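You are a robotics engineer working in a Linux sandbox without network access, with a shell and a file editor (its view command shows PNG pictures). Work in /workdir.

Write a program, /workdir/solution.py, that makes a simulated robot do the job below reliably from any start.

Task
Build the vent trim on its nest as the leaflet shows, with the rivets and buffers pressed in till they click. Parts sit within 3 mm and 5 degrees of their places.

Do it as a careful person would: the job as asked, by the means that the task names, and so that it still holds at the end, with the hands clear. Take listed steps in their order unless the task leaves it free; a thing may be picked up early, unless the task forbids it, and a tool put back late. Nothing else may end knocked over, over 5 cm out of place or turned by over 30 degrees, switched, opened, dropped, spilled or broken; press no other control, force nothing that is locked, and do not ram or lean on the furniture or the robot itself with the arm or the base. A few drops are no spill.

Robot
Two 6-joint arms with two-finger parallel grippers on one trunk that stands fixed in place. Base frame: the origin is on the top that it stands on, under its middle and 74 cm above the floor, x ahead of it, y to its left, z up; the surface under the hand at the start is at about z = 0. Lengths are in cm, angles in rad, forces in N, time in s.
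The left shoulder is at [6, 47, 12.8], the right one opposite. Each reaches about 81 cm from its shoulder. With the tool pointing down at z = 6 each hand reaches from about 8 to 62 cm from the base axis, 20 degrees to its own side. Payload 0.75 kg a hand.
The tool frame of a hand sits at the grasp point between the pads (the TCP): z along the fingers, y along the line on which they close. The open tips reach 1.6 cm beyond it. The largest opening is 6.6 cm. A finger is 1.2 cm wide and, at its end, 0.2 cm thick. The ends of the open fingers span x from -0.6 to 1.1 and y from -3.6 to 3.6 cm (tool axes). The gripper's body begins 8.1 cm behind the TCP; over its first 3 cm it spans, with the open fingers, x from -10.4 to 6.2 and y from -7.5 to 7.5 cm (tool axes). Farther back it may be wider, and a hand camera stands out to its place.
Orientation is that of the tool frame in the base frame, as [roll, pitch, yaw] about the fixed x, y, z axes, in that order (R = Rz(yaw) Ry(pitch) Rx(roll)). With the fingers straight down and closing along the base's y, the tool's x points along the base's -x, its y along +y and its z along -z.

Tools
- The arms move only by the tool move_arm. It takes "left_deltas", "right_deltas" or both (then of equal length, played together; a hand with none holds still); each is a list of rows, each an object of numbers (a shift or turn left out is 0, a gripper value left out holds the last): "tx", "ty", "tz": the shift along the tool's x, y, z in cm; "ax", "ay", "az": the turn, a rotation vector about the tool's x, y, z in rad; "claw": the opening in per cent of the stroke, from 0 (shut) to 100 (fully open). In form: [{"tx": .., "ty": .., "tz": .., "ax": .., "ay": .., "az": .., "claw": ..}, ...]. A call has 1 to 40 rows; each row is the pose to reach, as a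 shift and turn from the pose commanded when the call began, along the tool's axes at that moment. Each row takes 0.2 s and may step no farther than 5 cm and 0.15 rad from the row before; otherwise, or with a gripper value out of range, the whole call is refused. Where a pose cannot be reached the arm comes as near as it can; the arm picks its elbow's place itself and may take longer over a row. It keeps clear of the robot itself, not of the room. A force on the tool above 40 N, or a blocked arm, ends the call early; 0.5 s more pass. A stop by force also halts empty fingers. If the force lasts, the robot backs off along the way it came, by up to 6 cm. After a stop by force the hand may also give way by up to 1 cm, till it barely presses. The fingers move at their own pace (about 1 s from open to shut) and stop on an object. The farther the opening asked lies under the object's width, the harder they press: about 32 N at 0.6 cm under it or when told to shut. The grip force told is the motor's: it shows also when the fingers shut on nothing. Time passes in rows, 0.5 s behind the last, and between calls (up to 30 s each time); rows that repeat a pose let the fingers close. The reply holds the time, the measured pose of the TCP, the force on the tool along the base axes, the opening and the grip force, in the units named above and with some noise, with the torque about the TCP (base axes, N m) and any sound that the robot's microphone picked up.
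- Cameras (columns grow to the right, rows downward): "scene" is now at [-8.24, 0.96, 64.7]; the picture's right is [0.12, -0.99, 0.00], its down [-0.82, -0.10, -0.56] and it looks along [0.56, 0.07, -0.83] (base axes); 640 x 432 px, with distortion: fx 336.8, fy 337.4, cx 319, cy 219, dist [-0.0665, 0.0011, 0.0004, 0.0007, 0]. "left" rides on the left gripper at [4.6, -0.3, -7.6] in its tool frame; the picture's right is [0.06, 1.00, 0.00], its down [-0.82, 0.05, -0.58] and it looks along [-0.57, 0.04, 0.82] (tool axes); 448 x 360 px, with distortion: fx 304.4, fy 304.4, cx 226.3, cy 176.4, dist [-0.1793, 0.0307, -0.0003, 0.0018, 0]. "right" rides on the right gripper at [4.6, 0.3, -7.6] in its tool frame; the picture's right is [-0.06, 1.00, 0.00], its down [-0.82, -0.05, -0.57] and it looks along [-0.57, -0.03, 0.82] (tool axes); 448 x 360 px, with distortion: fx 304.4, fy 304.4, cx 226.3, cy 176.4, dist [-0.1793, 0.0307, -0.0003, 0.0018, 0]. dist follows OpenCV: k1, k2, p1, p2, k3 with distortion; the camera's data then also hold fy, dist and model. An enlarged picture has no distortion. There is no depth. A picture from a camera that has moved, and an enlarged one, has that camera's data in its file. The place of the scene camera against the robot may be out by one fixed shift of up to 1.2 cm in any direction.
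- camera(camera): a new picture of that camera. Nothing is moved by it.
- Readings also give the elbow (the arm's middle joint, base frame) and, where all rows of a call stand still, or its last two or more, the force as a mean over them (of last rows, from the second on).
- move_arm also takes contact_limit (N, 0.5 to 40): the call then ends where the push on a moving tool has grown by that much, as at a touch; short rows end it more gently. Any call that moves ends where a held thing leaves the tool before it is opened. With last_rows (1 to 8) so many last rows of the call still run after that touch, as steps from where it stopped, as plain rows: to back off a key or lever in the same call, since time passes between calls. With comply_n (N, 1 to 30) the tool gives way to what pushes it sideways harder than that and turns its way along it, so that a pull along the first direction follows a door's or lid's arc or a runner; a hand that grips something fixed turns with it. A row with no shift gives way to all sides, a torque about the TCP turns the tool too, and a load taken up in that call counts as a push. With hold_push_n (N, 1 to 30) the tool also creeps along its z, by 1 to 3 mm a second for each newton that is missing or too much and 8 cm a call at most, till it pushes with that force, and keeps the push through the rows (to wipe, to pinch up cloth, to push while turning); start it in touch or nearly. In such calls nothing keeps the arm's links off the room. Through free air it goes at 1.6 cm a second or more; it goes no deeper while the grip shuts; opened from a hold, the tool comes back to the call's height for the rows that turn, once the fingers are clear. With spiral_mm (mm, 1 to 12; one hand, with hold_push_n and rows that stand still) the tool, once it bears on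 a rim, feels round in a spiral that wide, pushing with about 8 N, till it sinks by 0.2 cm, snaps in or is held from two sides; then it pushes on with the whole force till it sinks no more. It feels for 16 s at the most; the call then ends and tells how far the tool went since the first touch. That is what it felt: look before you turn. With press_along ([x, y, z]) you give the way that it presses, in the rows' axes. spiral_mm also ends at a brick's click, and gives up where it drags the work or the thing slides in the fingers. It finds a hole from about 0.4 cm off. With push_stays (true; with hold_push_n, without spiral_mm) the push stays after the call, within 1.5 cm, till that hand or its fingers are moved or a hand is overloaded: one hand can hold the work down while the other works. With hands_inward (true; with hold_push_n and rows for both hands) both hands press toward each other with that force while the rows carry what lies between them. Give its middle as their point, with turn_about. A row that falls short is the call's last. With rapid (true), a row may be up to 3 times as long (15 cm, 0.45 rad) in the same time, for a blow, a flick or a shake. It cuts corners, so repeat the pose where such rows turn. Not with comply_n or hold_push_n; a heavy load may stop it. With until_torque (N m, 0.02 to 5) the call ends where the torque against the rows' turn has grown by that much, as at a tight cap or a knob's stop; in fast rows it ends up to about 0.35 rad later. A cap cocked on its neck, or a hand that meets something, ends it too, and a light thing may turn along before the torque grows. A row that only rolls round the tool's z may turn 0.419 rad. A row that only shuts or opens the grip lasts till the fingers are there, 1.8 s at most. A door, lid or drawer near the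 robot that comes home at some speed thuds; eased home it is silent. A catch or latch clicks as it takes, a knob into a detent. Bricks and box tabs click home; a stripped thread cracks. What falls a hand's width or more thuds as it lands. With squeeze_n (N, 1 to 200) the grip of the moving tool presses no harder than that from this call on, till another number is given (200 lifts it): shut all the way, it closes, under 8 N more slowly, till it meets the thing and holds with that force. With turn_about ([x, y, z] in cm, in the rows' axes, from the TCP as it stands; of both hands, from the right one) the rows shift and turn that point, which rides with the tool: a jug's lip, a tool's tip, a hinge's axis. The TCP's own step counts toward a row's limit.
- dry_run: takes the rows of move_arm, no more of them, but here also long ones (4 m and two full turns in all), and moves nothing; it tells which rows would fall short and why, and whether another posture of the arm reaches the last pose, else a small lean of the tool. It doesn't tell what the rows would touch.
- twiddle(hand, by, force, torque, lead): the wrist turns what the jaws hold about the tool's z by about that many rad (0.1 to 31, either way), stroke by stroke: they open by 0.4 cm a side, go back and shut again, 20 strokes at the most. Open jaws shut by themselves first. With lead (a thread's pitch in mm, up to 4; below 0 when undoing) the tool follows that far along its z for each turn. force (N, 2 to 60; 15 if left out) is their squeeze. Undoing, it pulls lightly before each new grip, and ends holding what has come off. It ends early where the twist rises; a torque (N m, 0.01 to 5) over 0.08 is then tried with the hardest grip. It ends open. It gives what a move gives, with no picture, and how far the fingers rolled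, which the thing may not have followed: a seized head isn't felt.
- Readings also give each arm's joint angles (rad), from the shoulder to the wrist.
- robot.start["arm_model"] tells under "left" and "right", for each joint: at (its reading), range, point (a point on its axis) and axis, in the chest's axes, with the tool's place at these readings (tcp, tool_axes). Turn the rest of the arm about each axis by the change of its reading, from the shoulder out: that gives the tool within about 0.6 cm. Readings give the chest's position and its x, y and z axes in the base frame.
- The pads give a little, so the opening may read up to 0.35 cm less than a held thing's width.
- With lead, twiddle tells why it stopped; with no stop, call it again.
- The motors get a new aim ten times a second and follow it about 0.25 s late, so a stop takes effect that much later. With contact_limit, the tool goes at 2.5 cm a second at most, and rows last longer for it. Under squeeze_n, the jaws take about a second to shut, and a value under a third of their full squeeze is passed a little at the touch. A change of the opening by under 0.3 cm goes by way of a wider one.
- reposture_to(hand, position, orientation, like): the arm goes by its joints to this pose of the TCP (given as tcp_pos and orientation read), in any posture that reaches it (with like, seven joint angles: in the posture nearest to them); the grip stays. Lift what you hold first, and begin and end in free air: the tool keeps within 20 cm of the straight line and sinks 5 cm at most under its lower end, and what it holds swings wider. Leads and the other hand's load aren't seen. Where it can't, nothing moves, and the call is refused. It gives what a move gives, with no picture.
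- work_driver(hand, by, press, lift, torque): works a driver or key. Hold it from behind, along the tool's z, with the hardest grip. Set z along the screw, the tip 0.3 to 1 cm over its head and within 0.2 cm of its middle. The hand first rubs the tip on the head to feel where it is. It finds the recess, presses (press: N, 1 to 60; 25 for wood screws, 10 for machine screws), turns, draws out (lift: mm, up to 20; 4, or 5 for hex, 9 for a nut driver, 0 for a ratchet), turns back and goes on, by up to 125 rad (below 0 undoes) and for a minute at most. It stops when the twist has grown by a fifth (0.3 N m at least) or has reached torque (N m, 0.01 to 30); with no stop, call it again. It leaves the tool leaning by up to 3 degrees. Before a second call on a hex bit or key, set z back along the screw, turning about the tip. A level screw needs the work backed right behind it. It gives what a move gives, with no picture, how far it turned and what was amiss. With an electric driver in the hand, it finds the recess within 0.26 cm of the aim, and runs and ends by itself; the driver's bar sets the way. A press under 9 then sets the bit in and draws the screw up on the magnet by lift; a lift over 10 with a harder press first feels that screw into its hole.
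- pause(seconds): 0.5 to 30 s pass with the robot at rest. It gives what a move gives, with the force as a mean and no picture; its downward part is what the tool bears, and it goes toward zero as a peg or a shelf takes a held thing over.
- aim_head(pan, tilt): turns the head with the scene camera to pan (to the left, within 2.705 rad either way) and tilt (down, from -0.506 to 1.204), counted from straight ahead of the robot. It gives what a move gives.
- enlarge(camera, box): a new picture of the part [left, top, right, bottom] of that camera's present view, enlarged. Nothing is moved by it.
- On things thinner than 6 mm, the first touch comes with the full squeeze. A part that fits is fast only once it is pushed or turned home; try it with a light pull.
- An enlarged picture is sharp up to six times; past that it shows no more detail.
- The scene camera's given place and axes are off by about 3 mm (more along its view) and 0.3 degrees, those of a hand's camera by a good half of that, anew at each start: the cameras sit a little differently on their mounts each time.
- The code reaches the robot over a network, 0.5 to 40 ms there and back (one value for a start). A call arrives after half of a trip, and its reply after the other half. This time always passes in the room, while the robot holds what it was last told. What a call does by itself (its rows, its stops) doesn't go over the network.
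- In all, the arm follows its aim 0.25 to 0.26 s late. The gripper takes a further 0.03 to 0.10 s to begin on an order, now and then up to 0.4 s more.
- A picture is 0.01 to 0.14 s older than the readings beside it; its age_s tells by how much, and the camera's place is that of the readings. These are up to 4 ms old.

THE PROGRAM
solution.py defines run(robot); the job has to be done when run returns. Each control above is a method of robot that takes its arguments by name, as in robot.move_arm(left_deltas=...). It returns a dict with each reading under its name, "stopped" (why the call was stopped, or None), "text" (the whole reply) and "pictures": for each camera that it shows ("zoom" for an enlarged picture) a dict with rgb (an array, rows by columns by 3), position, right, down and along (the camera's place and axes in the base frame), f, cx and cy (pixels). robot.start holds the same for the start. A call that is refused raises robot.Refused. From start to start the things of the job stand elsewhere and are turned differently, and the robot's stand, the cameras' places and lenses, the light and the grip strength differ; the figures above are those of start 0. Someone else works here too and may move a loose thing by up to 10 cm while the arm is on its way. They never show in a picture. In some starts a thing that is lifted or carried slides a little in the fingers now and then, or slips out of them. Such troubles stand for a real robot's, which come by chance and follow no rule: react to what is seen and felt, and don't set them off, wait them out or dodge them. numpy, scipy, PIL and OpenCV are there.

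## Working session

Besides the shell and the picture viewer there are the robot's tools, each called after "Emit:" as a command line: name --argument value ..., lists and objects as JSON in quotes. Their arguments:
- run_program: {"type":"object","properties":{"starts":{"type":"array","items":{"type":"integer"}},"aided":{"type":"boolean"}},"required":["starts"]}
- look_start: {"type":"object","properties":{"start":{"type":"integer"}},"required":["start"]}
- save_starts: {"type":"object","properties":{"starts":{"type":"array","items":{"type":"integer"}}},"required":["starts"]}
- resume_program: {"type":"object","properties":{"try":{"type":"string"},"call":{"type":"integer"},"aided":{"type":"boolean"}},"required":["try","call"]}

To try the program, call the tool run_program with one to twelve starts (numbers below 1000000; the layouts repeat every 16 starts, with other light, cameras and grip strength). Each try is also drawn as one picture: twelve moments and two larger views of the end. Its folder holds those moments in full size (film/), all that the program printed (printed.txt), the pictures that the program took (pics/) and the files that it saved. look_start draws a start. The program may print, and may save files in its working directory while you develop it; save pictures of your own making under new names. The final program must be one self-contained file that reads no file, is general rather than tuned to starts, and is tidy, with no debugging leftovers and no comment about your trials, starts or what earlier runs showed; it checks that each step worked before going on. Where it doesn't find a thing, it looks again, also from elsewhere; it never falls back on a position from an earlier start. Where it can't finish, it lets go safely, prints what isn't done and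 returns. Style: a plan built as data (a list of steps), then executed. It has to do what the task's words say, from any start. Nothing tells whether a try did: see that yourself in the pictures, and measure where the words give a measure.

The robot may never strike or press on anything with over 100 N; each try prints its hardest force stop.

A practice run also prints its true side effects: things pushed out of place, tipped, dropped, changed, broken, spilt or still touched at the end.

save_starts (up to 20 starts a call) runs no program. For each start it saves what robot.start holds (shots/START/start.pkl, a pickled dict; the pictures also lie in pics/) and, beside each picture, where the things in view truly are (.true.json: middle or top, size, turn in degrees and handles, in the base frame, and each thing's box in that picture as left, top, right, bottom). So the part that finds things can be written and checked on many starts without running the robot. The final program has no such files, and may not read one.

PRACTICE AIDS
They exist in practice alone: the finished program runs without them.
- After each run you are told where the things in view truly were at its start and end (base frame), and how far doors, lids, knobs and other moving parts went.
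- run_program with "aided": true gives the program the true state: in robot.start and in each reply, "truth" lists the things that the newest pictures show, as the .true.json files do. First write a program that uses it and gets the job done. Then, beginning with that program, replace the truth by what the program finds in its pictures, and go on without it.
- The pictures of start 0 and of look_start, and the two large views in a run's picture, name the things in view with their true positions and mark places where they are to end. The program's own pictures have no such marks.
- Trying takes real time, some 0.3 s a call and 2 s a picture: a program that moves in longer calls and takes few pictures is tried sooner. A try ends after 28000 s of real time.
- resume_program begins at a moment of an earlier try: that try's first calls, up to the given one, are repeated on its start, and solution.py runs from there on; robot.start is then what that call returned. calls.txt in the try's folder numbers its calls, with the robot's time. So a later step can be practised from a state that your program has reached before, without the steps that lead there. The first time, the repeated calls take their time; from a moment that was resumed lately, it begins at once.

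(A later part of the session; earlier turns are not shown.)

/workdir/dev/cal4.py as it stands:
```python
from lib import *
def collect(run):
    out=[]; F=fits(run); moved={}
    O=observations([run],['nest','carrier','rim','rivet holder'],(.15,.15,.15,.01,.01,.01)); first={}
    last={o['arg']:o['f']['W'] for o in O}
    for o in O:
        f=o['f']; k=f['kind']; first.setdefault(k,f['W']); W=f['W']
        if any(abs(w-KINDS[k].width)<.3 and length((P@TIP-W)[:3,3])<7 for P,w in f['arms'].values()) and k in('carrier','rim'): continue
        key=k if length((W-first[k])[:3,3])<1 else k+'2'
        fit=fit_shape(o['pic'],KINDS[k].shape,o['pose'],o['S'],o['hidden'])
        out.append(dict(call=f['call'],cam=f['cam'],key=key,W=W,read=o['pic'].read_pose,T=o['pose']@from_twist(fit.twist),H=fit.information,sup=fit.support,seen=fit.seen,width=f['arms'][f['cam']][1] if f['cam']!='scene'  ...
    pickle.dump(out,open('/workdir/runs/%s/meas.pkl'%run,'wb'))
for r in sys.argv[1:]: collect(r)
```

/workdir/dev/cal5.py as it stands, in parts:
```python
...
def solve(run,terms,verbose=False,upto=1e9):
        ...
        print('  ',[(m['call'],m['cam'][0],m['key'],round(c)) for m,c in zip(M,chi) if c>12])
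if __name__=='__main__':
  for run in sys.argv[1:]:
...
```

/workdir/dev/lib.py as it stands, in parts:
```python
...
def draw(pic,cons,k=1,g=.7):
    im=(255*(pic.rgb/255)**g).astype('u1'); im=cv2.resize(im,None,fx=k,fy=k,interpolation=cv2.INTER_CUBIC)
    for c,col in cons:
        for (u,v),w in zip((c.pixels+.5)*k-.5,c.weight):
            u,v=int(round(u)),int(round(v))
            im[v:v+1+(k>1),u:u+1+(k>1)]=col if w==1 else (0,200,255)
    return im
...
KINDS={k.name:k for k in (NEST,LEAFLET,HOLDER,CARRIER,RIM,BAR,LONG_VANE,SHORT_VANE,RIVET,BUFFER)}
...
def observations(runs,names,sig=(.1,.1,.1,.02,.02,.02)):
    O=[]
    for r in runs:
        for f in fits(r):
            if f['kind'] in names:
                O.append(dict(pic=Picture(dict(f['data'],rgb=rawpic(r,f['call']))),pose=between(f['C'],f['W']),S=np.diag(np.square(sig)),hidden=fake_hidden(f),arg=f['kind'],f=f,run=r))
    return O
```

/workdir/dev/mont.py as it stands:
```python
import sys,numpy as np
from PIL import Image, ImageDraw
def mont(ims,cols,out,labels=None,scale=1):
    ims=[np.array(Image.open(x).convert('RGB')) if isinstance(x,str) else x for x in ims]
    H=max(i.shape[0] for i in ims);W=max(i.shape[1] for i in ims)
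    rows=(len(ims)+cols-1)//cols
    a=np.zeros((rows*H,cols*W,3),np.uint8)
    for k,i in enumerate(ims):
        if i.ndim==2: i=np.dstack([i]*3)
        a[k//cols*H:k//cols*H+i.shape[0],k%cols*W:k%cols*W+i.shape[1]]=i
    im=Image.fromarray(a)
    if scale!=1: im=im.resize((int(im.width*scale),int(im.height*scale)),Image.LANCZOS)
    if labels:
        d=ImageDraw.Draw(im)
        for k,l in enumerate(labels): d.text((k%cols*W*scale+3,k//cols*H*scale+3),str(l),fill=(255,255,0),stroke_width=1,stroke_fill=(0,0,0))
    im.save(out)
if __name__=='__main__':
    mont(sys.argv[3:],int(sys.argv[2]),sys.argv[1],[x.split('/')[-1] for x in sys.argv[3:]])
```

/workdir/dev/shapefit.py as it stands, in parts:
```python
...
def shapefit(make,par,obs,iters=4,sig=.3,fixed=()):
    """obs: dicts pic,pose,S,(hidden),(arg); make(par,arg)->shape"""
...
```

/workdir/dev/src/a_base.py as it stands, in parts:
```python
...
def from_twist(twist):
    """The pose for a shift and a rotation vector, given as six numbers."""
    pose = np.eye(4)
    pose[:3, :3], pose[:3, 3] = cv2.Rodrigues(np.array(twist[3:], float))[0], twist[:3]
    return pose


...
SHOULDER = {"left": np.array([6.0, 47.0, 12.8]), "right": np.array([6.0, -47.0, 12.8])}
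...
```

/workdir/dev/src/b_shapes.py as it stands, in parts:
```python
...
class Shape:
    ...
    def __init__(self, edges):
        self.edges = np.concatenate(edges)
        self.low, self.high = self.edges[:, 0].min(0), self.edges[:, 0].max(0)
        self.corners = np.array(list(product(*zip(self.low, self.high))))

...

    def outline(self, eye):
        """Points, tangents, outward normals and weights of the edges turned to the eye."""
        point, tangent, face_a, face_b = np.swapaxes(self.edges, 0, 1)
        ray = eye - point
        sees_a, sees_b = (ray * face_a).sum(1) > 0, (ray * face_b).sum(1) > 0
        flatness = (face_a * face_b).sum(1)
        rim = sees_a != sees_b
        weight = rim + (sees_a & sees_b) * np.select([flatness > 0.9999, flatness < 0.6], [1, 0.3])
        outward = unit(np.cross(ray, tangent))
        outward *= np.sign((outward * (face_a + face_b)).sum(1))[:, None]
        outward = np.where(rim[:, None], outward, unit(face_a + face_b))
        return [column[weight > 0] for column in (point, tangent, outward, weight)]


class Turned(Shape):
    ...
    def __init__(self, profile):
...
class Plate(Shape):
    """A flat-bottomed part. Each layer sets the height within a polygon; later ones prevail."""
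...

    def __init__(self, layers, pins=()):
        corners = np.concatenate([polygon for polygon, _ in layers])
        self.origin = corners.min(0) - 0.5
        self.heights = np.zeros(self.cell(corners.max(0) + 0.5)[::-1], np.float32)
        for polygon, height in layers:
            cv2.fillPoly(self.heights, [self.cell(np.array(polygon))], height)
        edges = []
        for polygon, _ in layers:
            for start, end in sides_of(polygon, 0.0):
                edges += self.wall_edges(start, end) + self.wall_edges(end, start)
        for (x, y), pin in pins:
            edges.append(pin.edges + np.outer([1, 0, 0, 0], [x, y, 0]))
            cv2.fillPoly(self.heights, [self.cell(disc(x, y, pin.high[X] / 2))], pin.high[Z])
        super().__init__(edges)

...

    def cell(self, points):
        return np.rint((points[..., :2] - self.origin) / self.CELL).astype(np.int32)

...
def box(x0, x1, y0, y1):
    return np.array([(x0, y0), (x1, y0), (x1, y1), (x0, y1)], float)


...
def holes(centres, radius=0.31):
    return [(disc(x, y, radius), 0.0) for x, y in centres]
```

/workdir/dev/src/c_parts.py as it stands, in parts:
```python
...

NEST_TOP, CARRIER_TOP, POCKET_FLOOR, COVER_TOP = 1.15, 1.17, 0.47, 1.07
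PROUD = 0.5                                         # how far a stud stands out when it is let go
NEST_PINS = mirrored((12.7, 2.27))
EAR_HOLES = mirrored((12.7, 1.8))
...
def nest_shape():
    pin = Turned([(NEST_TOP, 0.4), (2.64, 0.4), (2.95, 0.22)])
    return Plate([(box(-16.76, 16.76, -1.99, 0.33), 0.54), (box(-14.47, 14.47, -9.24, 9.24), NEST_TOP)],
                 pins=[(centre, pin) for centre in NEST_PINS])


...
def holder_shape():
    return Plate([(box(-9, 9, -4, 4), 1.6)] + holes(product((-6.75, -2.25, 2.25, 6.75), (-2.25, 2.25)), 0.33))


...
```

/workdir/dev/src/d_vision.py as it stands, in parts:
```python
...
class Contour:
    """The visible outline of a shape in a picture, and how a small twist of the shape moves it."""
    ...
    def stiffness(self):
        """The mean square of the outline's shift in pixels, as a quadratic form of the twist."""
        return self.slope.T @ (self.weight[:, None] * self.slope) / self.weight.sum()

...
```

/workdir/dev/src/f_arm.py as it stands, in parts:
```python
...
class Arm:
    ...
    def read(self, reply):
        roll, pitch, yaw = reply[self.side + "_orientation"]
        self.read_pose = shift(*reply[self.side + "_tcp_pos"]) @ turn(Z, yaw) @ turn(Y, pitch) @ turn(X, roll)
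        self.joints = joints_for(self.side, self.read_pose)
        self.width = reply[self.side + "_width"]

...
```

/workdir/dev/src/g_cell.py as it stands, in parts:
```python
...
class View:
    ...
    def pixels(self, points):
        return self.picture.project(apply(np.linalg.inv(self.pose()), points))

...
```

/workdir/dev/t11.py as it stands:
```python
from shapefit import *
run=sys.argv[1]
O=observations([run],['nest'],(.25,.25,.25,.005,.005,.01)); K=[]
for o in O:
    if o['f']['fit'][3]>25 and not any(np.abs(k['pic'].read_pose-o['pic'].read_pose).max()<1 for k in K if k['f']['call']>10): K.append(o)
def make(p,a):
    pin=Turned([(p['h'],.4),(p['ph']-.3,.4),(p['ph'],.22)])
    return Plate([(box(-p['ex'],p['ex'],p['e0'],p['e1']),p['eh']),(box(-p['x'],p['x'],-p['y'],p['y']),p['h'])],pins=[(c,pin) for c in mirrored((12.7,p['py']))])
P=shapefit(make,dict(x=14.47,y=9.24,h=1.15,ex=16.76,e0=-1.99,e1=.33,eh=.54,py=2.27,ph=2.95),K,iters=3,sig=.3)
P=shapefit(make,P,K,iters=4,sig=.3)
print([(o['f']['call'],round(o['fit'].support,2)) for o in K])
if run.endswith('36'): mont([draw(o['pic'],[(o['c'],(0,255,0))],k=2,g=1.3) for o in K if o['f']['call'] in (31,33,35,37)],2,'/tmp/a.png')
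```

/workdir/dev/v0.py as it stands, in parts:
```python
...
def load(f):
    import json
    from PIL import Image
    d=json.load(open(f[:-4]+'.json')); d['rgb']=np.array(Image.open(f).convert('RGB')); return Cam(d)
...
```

View /tmp/a.png

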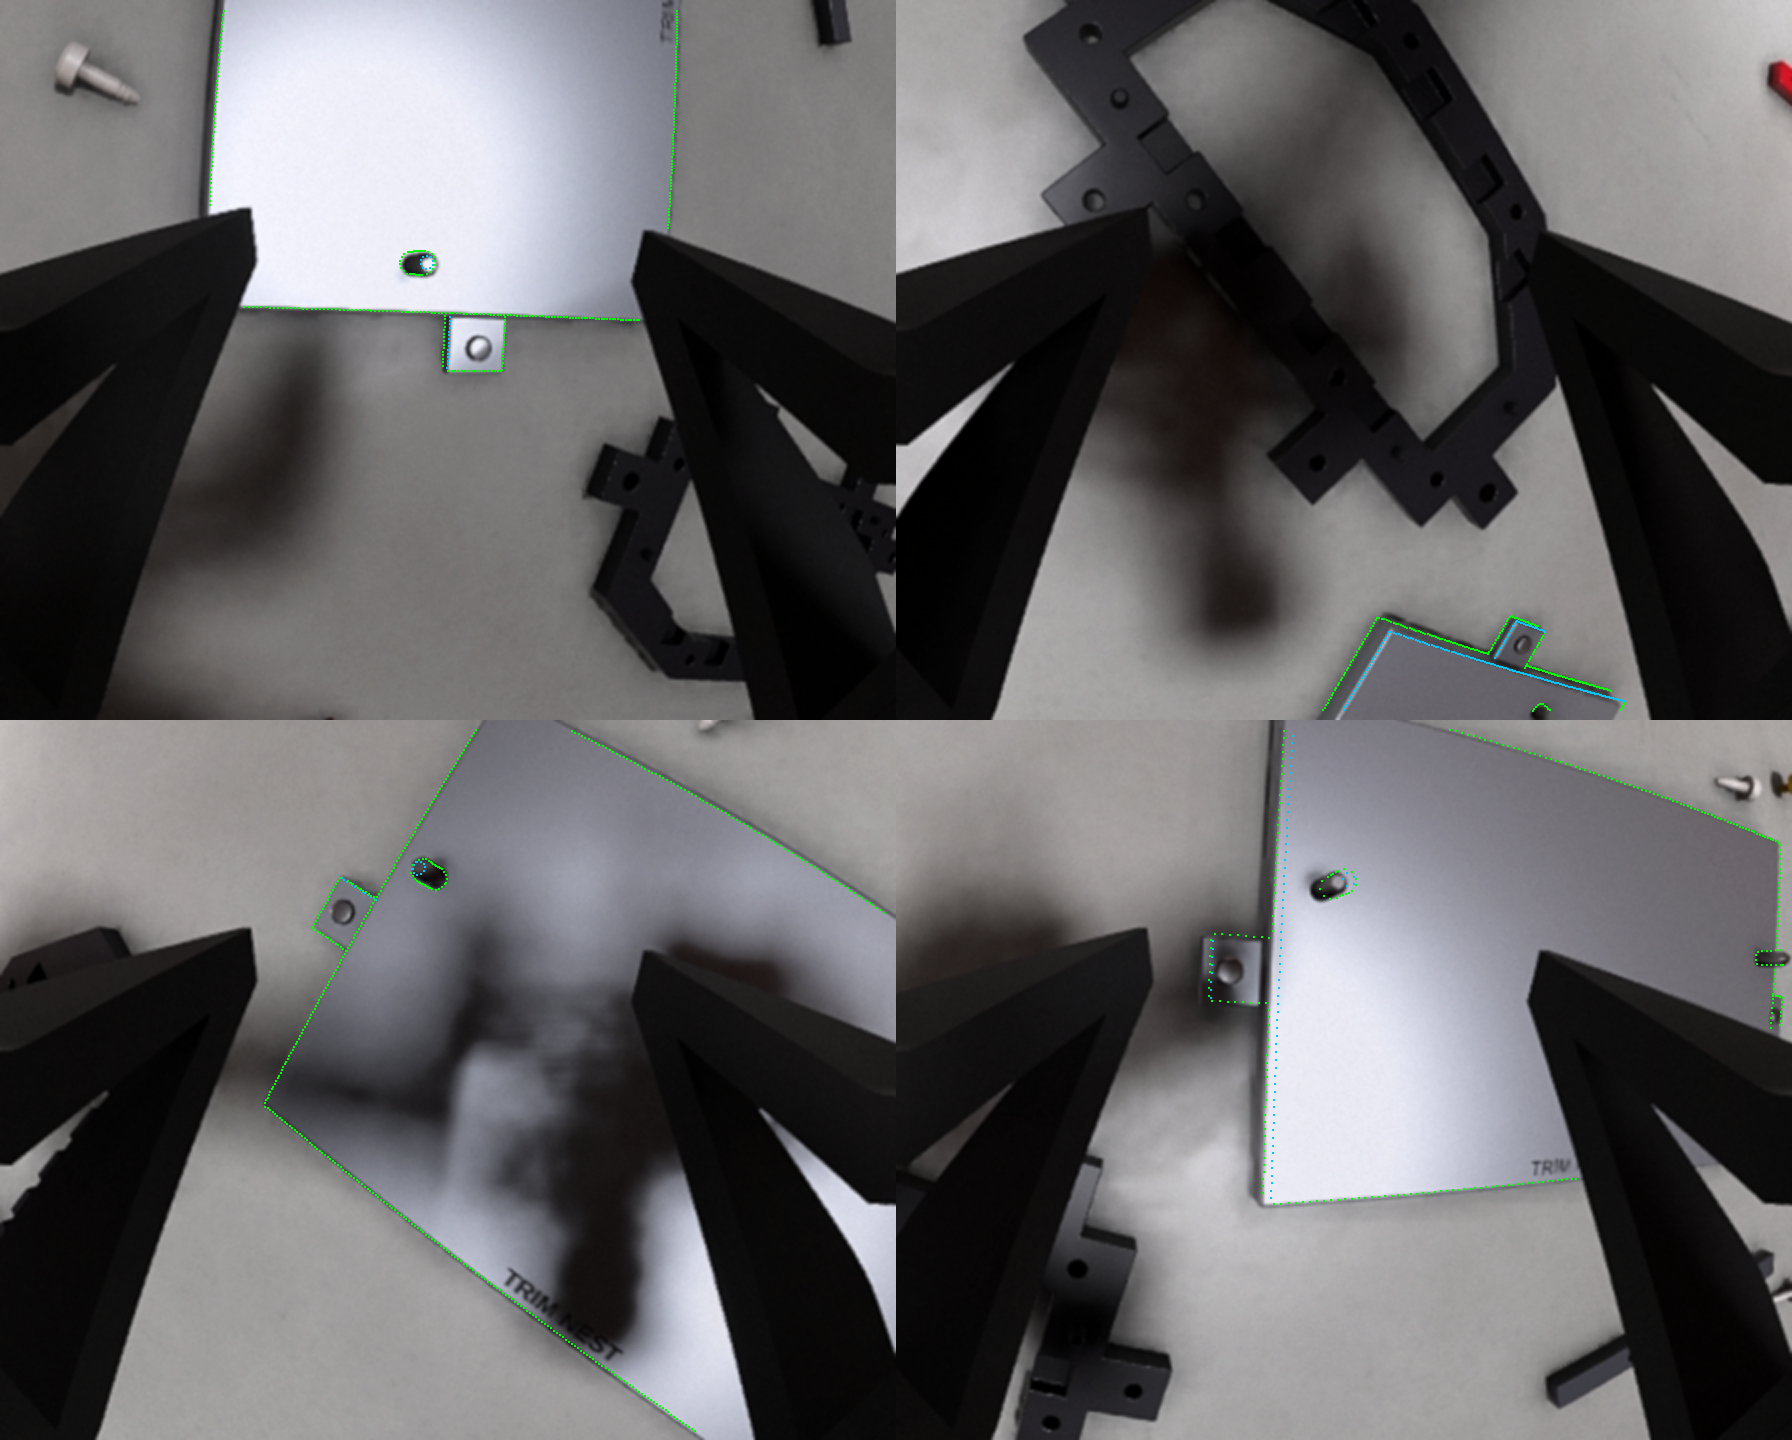

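```bash
cd /workdir/dev; export OMP_NUM_THREADS=1 OPENBLAS_NUM_THREADS=1; python3 - <<'E'
p='src/b_shapes.py'; s=open(p).read()
s=s.replace('''    def cell(self, points):''','''    def outline(self, eye):
        """The sides of a shiny plate mirror the bench, so its top edges show better than its foot."""
        point, tangent, outward, weight = super().outline(eye)
        return point, tangent, outward, np.where(point[:, Z] > 0, 1, 0.3) if self.shiny else weight

    def cell(self, points):''')
s=s.replace("def __init__(self, layers, pins=()):\n","def __init__(self, layers, pins=(), shiny=False):\n").replace("self.origin = corners.min(0) - 0.5","self.origin, self.shiny = corners.min(0) - 0.5, shiny")
open(p,'w').write(s)
E
sed -i 's/pins=\[(c,pin) for c in mirrored((12.7,p\[.py.\]))\])/pins=[(c,pin) for c in mirrored((12.7,p["py"]))],shiny=True)/; s/observations(\[run\]/observations(sys.argv[1:]/; s/^if run.*//' t11.py
cat > t12.py <<'E'
from shapefit import *
K=[o for o in observations(['015_start36','015_start37','010_start0'],['rivet holder'],(.25,.25,.25,.005,.005,.01)) if o['f']['fit'][3]>25]
def make(p,a): return Plate([(box(-9,9,-p['y'],p['y']),p['h'])]+holes(product((-p['a'],-p['b'],p['b'],p['a']),(-p['c'],p['c'])),p['r']))
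P=shapefit(make,dict(y=4,h=1.6,a=6.75,b=2.25,c=2.25,r=.33),K,iters=5,sig=.3)
print([(o['f']['call'],round(float(o['fit'].support),2)) for o in K])
E
python3 t11.py 015_start36 015_start37 010_start0 > /tmp/c1.txt & python3 t12.py | tail -3; wait; tail -3 /tmp/c1.txt | sed 's/np.float64//g'
```

```text
support 0.899 min 0.74 rms 0.19
y=3.991(5), h=1.572(13), a=6.753(10), b=2.248(10), c=2.252(7), r=0.293(5)
[(25, 0.96), (42, 0.98), (44, 0.79), (50, 0.74), (52, 0.91), (25, 0.98), (33, 0.98), (44, 0.88), (50, 0.76), (52, 0.93), (8, 0.96), (31, 1.0), (46, 0.88), (52, 0.77), (54, 0.95)]
support 0.832 min 0.70 rms 0.37
x=14.449(11), y=9.197(14), h=1.197(19), ex=16.687(16), e0=-1.988(14), e1=0.377(14), eh=0.510(23), py=2.254(12), ph=2.982(29)
[(2, (0.86)), (7, (0.94)), (31, (0.84)), (33, (0.81)), (35, (0.7)), (37, (0.89)), (42, (0.77)), (46, (0.73)), (48, (0.87)), (52, (0.85)), (54, (0.85)), (105, (0.9)), (106, (0.75)), (33, (0.8)), (39, (0.85)), (123, (0.84)), (31, (0.85)), (39, (0.79)), (46, (0.91))]
```

```bash
cd /workdir/dev; export OMP_NUM_THREADS=1 OPENBLAS_NUM_THREADS=1; python3 - <<'E'
p='src/c_parts.py'; s=open(p).read()
s=s.replace("= 1.15, 1.17,","= 1.2, 1.17,").replace("(12.7, 2.27)","(12.7, 2.22)").replace("(2.64, 0.4), (2.95, 0.22)","(2.68, 0.4), (2.98, 0.22)")
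s=s.replace("(box(-16.76, 16.76, -1.99, 0.33), 0.54), (box(-14.47, 14.47, -9.24, 9.24), NEST_TOP)","(box(-16.69, 16.69, -1.99, 0.38), 0.51), (box(-14.45, 14.45, -9.2, 9.2), NEST_TOP)").replace("for centre in NEST_PINS])","for centre in NEST_PINS], shiny=True)")
s=s.replace("(box(-9, 9, -4, 4), 1.6)]","(box(-9, 9, -4, 4), 1.57)]").replace("(-2.25, 2.25)), 0.33)","(-2.25, 2.25)), 0.3)")
open(p,'w').write(s)
E
cat > t13.py <<'E'
from lib import *
np.set_printoptions(precision=1)
R=[]
for run in sys.argv[1:]:
  M=pickle.load(open('/workdir/runs/%s/dbg.pkl'%run,'rb'))['moves']
  for h in SHOULDER:
    m=[m for m in M[2:] if m['side']==h]; print(run,h,len(m),m[-1]['friction']*1e3,m[-1]['sag']*1e3)
  R+=[((m['want']-m['q0'])*1e3,(m['q']-m['want'])*1e3) for m in M[2:] if not m['a'] and m['held']!='carrier']
d,e=np.array(R).transpose(1,0,2)
for lo,hi in ((0,1),(1,3),(3,8),(8,30),(30,150),(150,1e4)):
    k=(np.abs(d)>=lo)&(np.abs(d)<hi); o=np.where(k,e*np.sign(d),np.nan); print(lo,k.sum(0),'over',np.nanmean(o,0),'sd',np.nanstd(o,0))
E
python3 t13.py 015_start36 015_start37 2>/dev/null; (python3 cal4.py 015_start36; python3 cal5.py 015_start36 > /tmp/c1.txt) & python3 cal4.py 015_start37; python3 cal5.py 015_start37; wait; cat /tmp/c1.txt
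```

```text
015_start36 left 29 [4.7 3.8 7.5 2.5 2.5 3. ] [-0.5 -0.7 -0.  -0.9 -0.4  0.4]
015_start36 right 93 [4.9 2.6 6.8 2.6 2.7 5.3] [-0.5  0.3 -1.4  1.9  0.8 -0.8]
015_start37 left 21 [6.3 3.4 6.9 2.4 1.4 5.4] [-0.4 -1.4 -0.6 -0.3 -0.7 -1.5]
015_start37 right 18 [4.9 4.2 5.8 1.4 1.7 3.9] [-0.5  1.   0.3  0.5 -1.1 -0.6]
0 [47  6  2 20  4 16] over [-0.4 -0.1 -0.8 -0.1  5.9 -0.2] sd [1.  1.6 3.4 1.3 3.6 1.2]
1 [12 14 11 31 11 19] over [-0.2  0.8  1.2  0.4  0.9  1.3] sd [1.5 2.6 5.8 1.3 3.8 2.3]
3 [17 12  9 14 11 18] over [-0.5  0.2  2.   0.6  0.4 -0.2] sd [1.9 2.5 3.9 2.  5.5 3.5]
8 [ 6 21 24 19  8 26] over [-0.9 -0.2 -0.3 -1.2 -1.4 -0.2] sd [1.7 3.5 4.6 2.6 2.5 3.3]
30 [ 4 35 40 14 54  5] over [-0.8  0.3  0.2  0.4 -0.9 -1.2] sd [3.8 2.7 5.1 2.3 4.4 1.3]
150 [46 44 46 34 44 48] over [-0.1 -1.   0.5 -1.3  0.7 -1.7] sd [2.4 3.2 4.7 2.5 4.1 3.8]
015_start37 [] n 35 chi mean 9.9 med 5.9 prior 19.6
   leftz [-0.01   0.004  0.003  0.028 -0.007  0.   ]
   leftb [-0.08  -0.109  0.063]
   leftm [-0.045  0.074  0.039  0.001  0.001  0.001]
   rightz [ 0.014 -0.002  0.006 -0.046 -0.009  0.027]
   rightb [-0.154  0.287  0.038]
   rightm [ 0.091  0.184 -0.185  0.002  0.     0.   ]
   [(2, 's', 'nest', 13), (33, 'l', 'rivet holder', 15), (39, 'l', 'nest', 18), (42, 'r', 'nest', 55), (46, 'r', 'nest', 17), (48, 'r', 'nest', 31), (52, 'r', 'rivet holder', 13), (103, 'l', 'nest', 23), (106, 'r', 'nest', 13), (111, 'l', 'nest', 19), (116, 'l', 'nest', 13)]
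015_start37 ['g'] n 35 chi mean 8.7 med 5.1 prior 27.6
015_start37 ['k'] n 35 chi mean 8.8 med 5.2 prior 19.6
015_start37 ['d'] n 35 chi mean 7.9 med 4.2 prior 19.9
015_start37 ['s'] n 35 chi mean 8.4 med 4.8 prior 18.1
015_start37 ['r'] n 35 chi mean 9.0 med 5.7 prior 17.7
015_start37 ['t'] n 35 chi mean 9.9 med 5.9 prior 17.5
015_start36 [] n 51 chi mean 14.8 med 8.3 prior 40.8
   leftz [ 0.009  0.     0.004 -0.035  0.018  0.034]
   leftb [0.402 0.04  0.017]
   leftm [ 0.103  0.016 -0.274 -0.004  0.002  0.001]
   rightz [ 0.013  0.    -0.007 -0.042  0.029 -0.018]
   rightb [ 0.164  0.116 -0.248]
   rightm [0.013 0.093 0.171 0.    0.004 0.002]
   [(27, 'l', 'carrier', 13), (31, 'l', 'nest', 103), (33, 'l', 'nest', 19), (35, 'l', 'nest', 70), (37, 'l', 'nest', 21), (42, 'r', 'nest', 90), (54, 'r', 'nest', 26), (125, 'l', 'nest', 27), (132, 'l', 'nest', 19), (132, 'l', 'carrier2', 36), (134, 'r', 'carrier2', 13), (161, 'r', 'carrier2', 14), (163, 'l', 'carrier2', 13), (168, 'r', 'carrier2', 28), (242, 'r', 'carrier2', 43)]
015_start36 ['g'] n 51 chi mean 13.7 med 8.5 prior 46.7
015_start36 ['k'] n 51 chi mean 14.1 med 8.2 prior 32.5
015_start36 ['d'] n 51 chi mean 12.4 med 7.1 prior 43.5
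015_start36 ['s'] n 51 chi mean 13.5 med 8.2 prior 33.4
015_start36 ['r'] n 51 chi mean 13.6 med 7.2 prior 30.0
015_start36 ['t'] n 51 chi mean 14.8 med 8.3 prior 36.3
```

```bash
cd /workdir/dev; export OMP_NUM_THREADS=1 OPENBLAS_NUM_THREADS=1; sed -i 's/^if __name__/    return M,errs(r.x)\nif __name__/' cal5.py; cat > t14.py <<'E'
from cal5 import *
run='015_start36'; M,E=solve(run,{}); O={(o['f']['call'],o['arg']):o for o in observations([run],['nest','carrier'])}; ims=[]
for m,e in zip(M,E):
    if (m['call'],m['key']) in ((31,'nest'),(35,'nest'),(42,'nest'),(132,'carrier2')):
        k=m['key'].rstrip('2'); o=O[m['call'],k]; c=Contour(o['pic'],KINDS[k].shape,m['T']@from_twist(e),o['hidden']); print(m['call'],e,np.sqrt(e@c.stiffness()@e))
        c.pixels=c.pixels[::2]; c.weight=c.weight[::2]
        im=draw(o['pic'],[(c,(255,0,0))],k=3,g=1.3 if k=='nest' else .6); ims.append(im[:720,200:1100])
mont(ims,2,'/tmp/a.png')
E
python3 t14.py
```

```text
015_start36 [] n 51 chi mean 14.8 med 8.3 prior 40.8
31 [-0.082  0.08   0.345  0.006 -0.003 -0.001] 1.3250012419712507
35 [ 0.144  0.02   0.201  0.01  -0.002 -0.005] 1.0330122954747367
42 [ 0.22  -0.14  -0.544 -0.012 -0.027  0.012] 1.1549002343800685
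132 [ 0.022 -0.022 -0.079  0.01   0.     0.002] 0.8402397626186352
```

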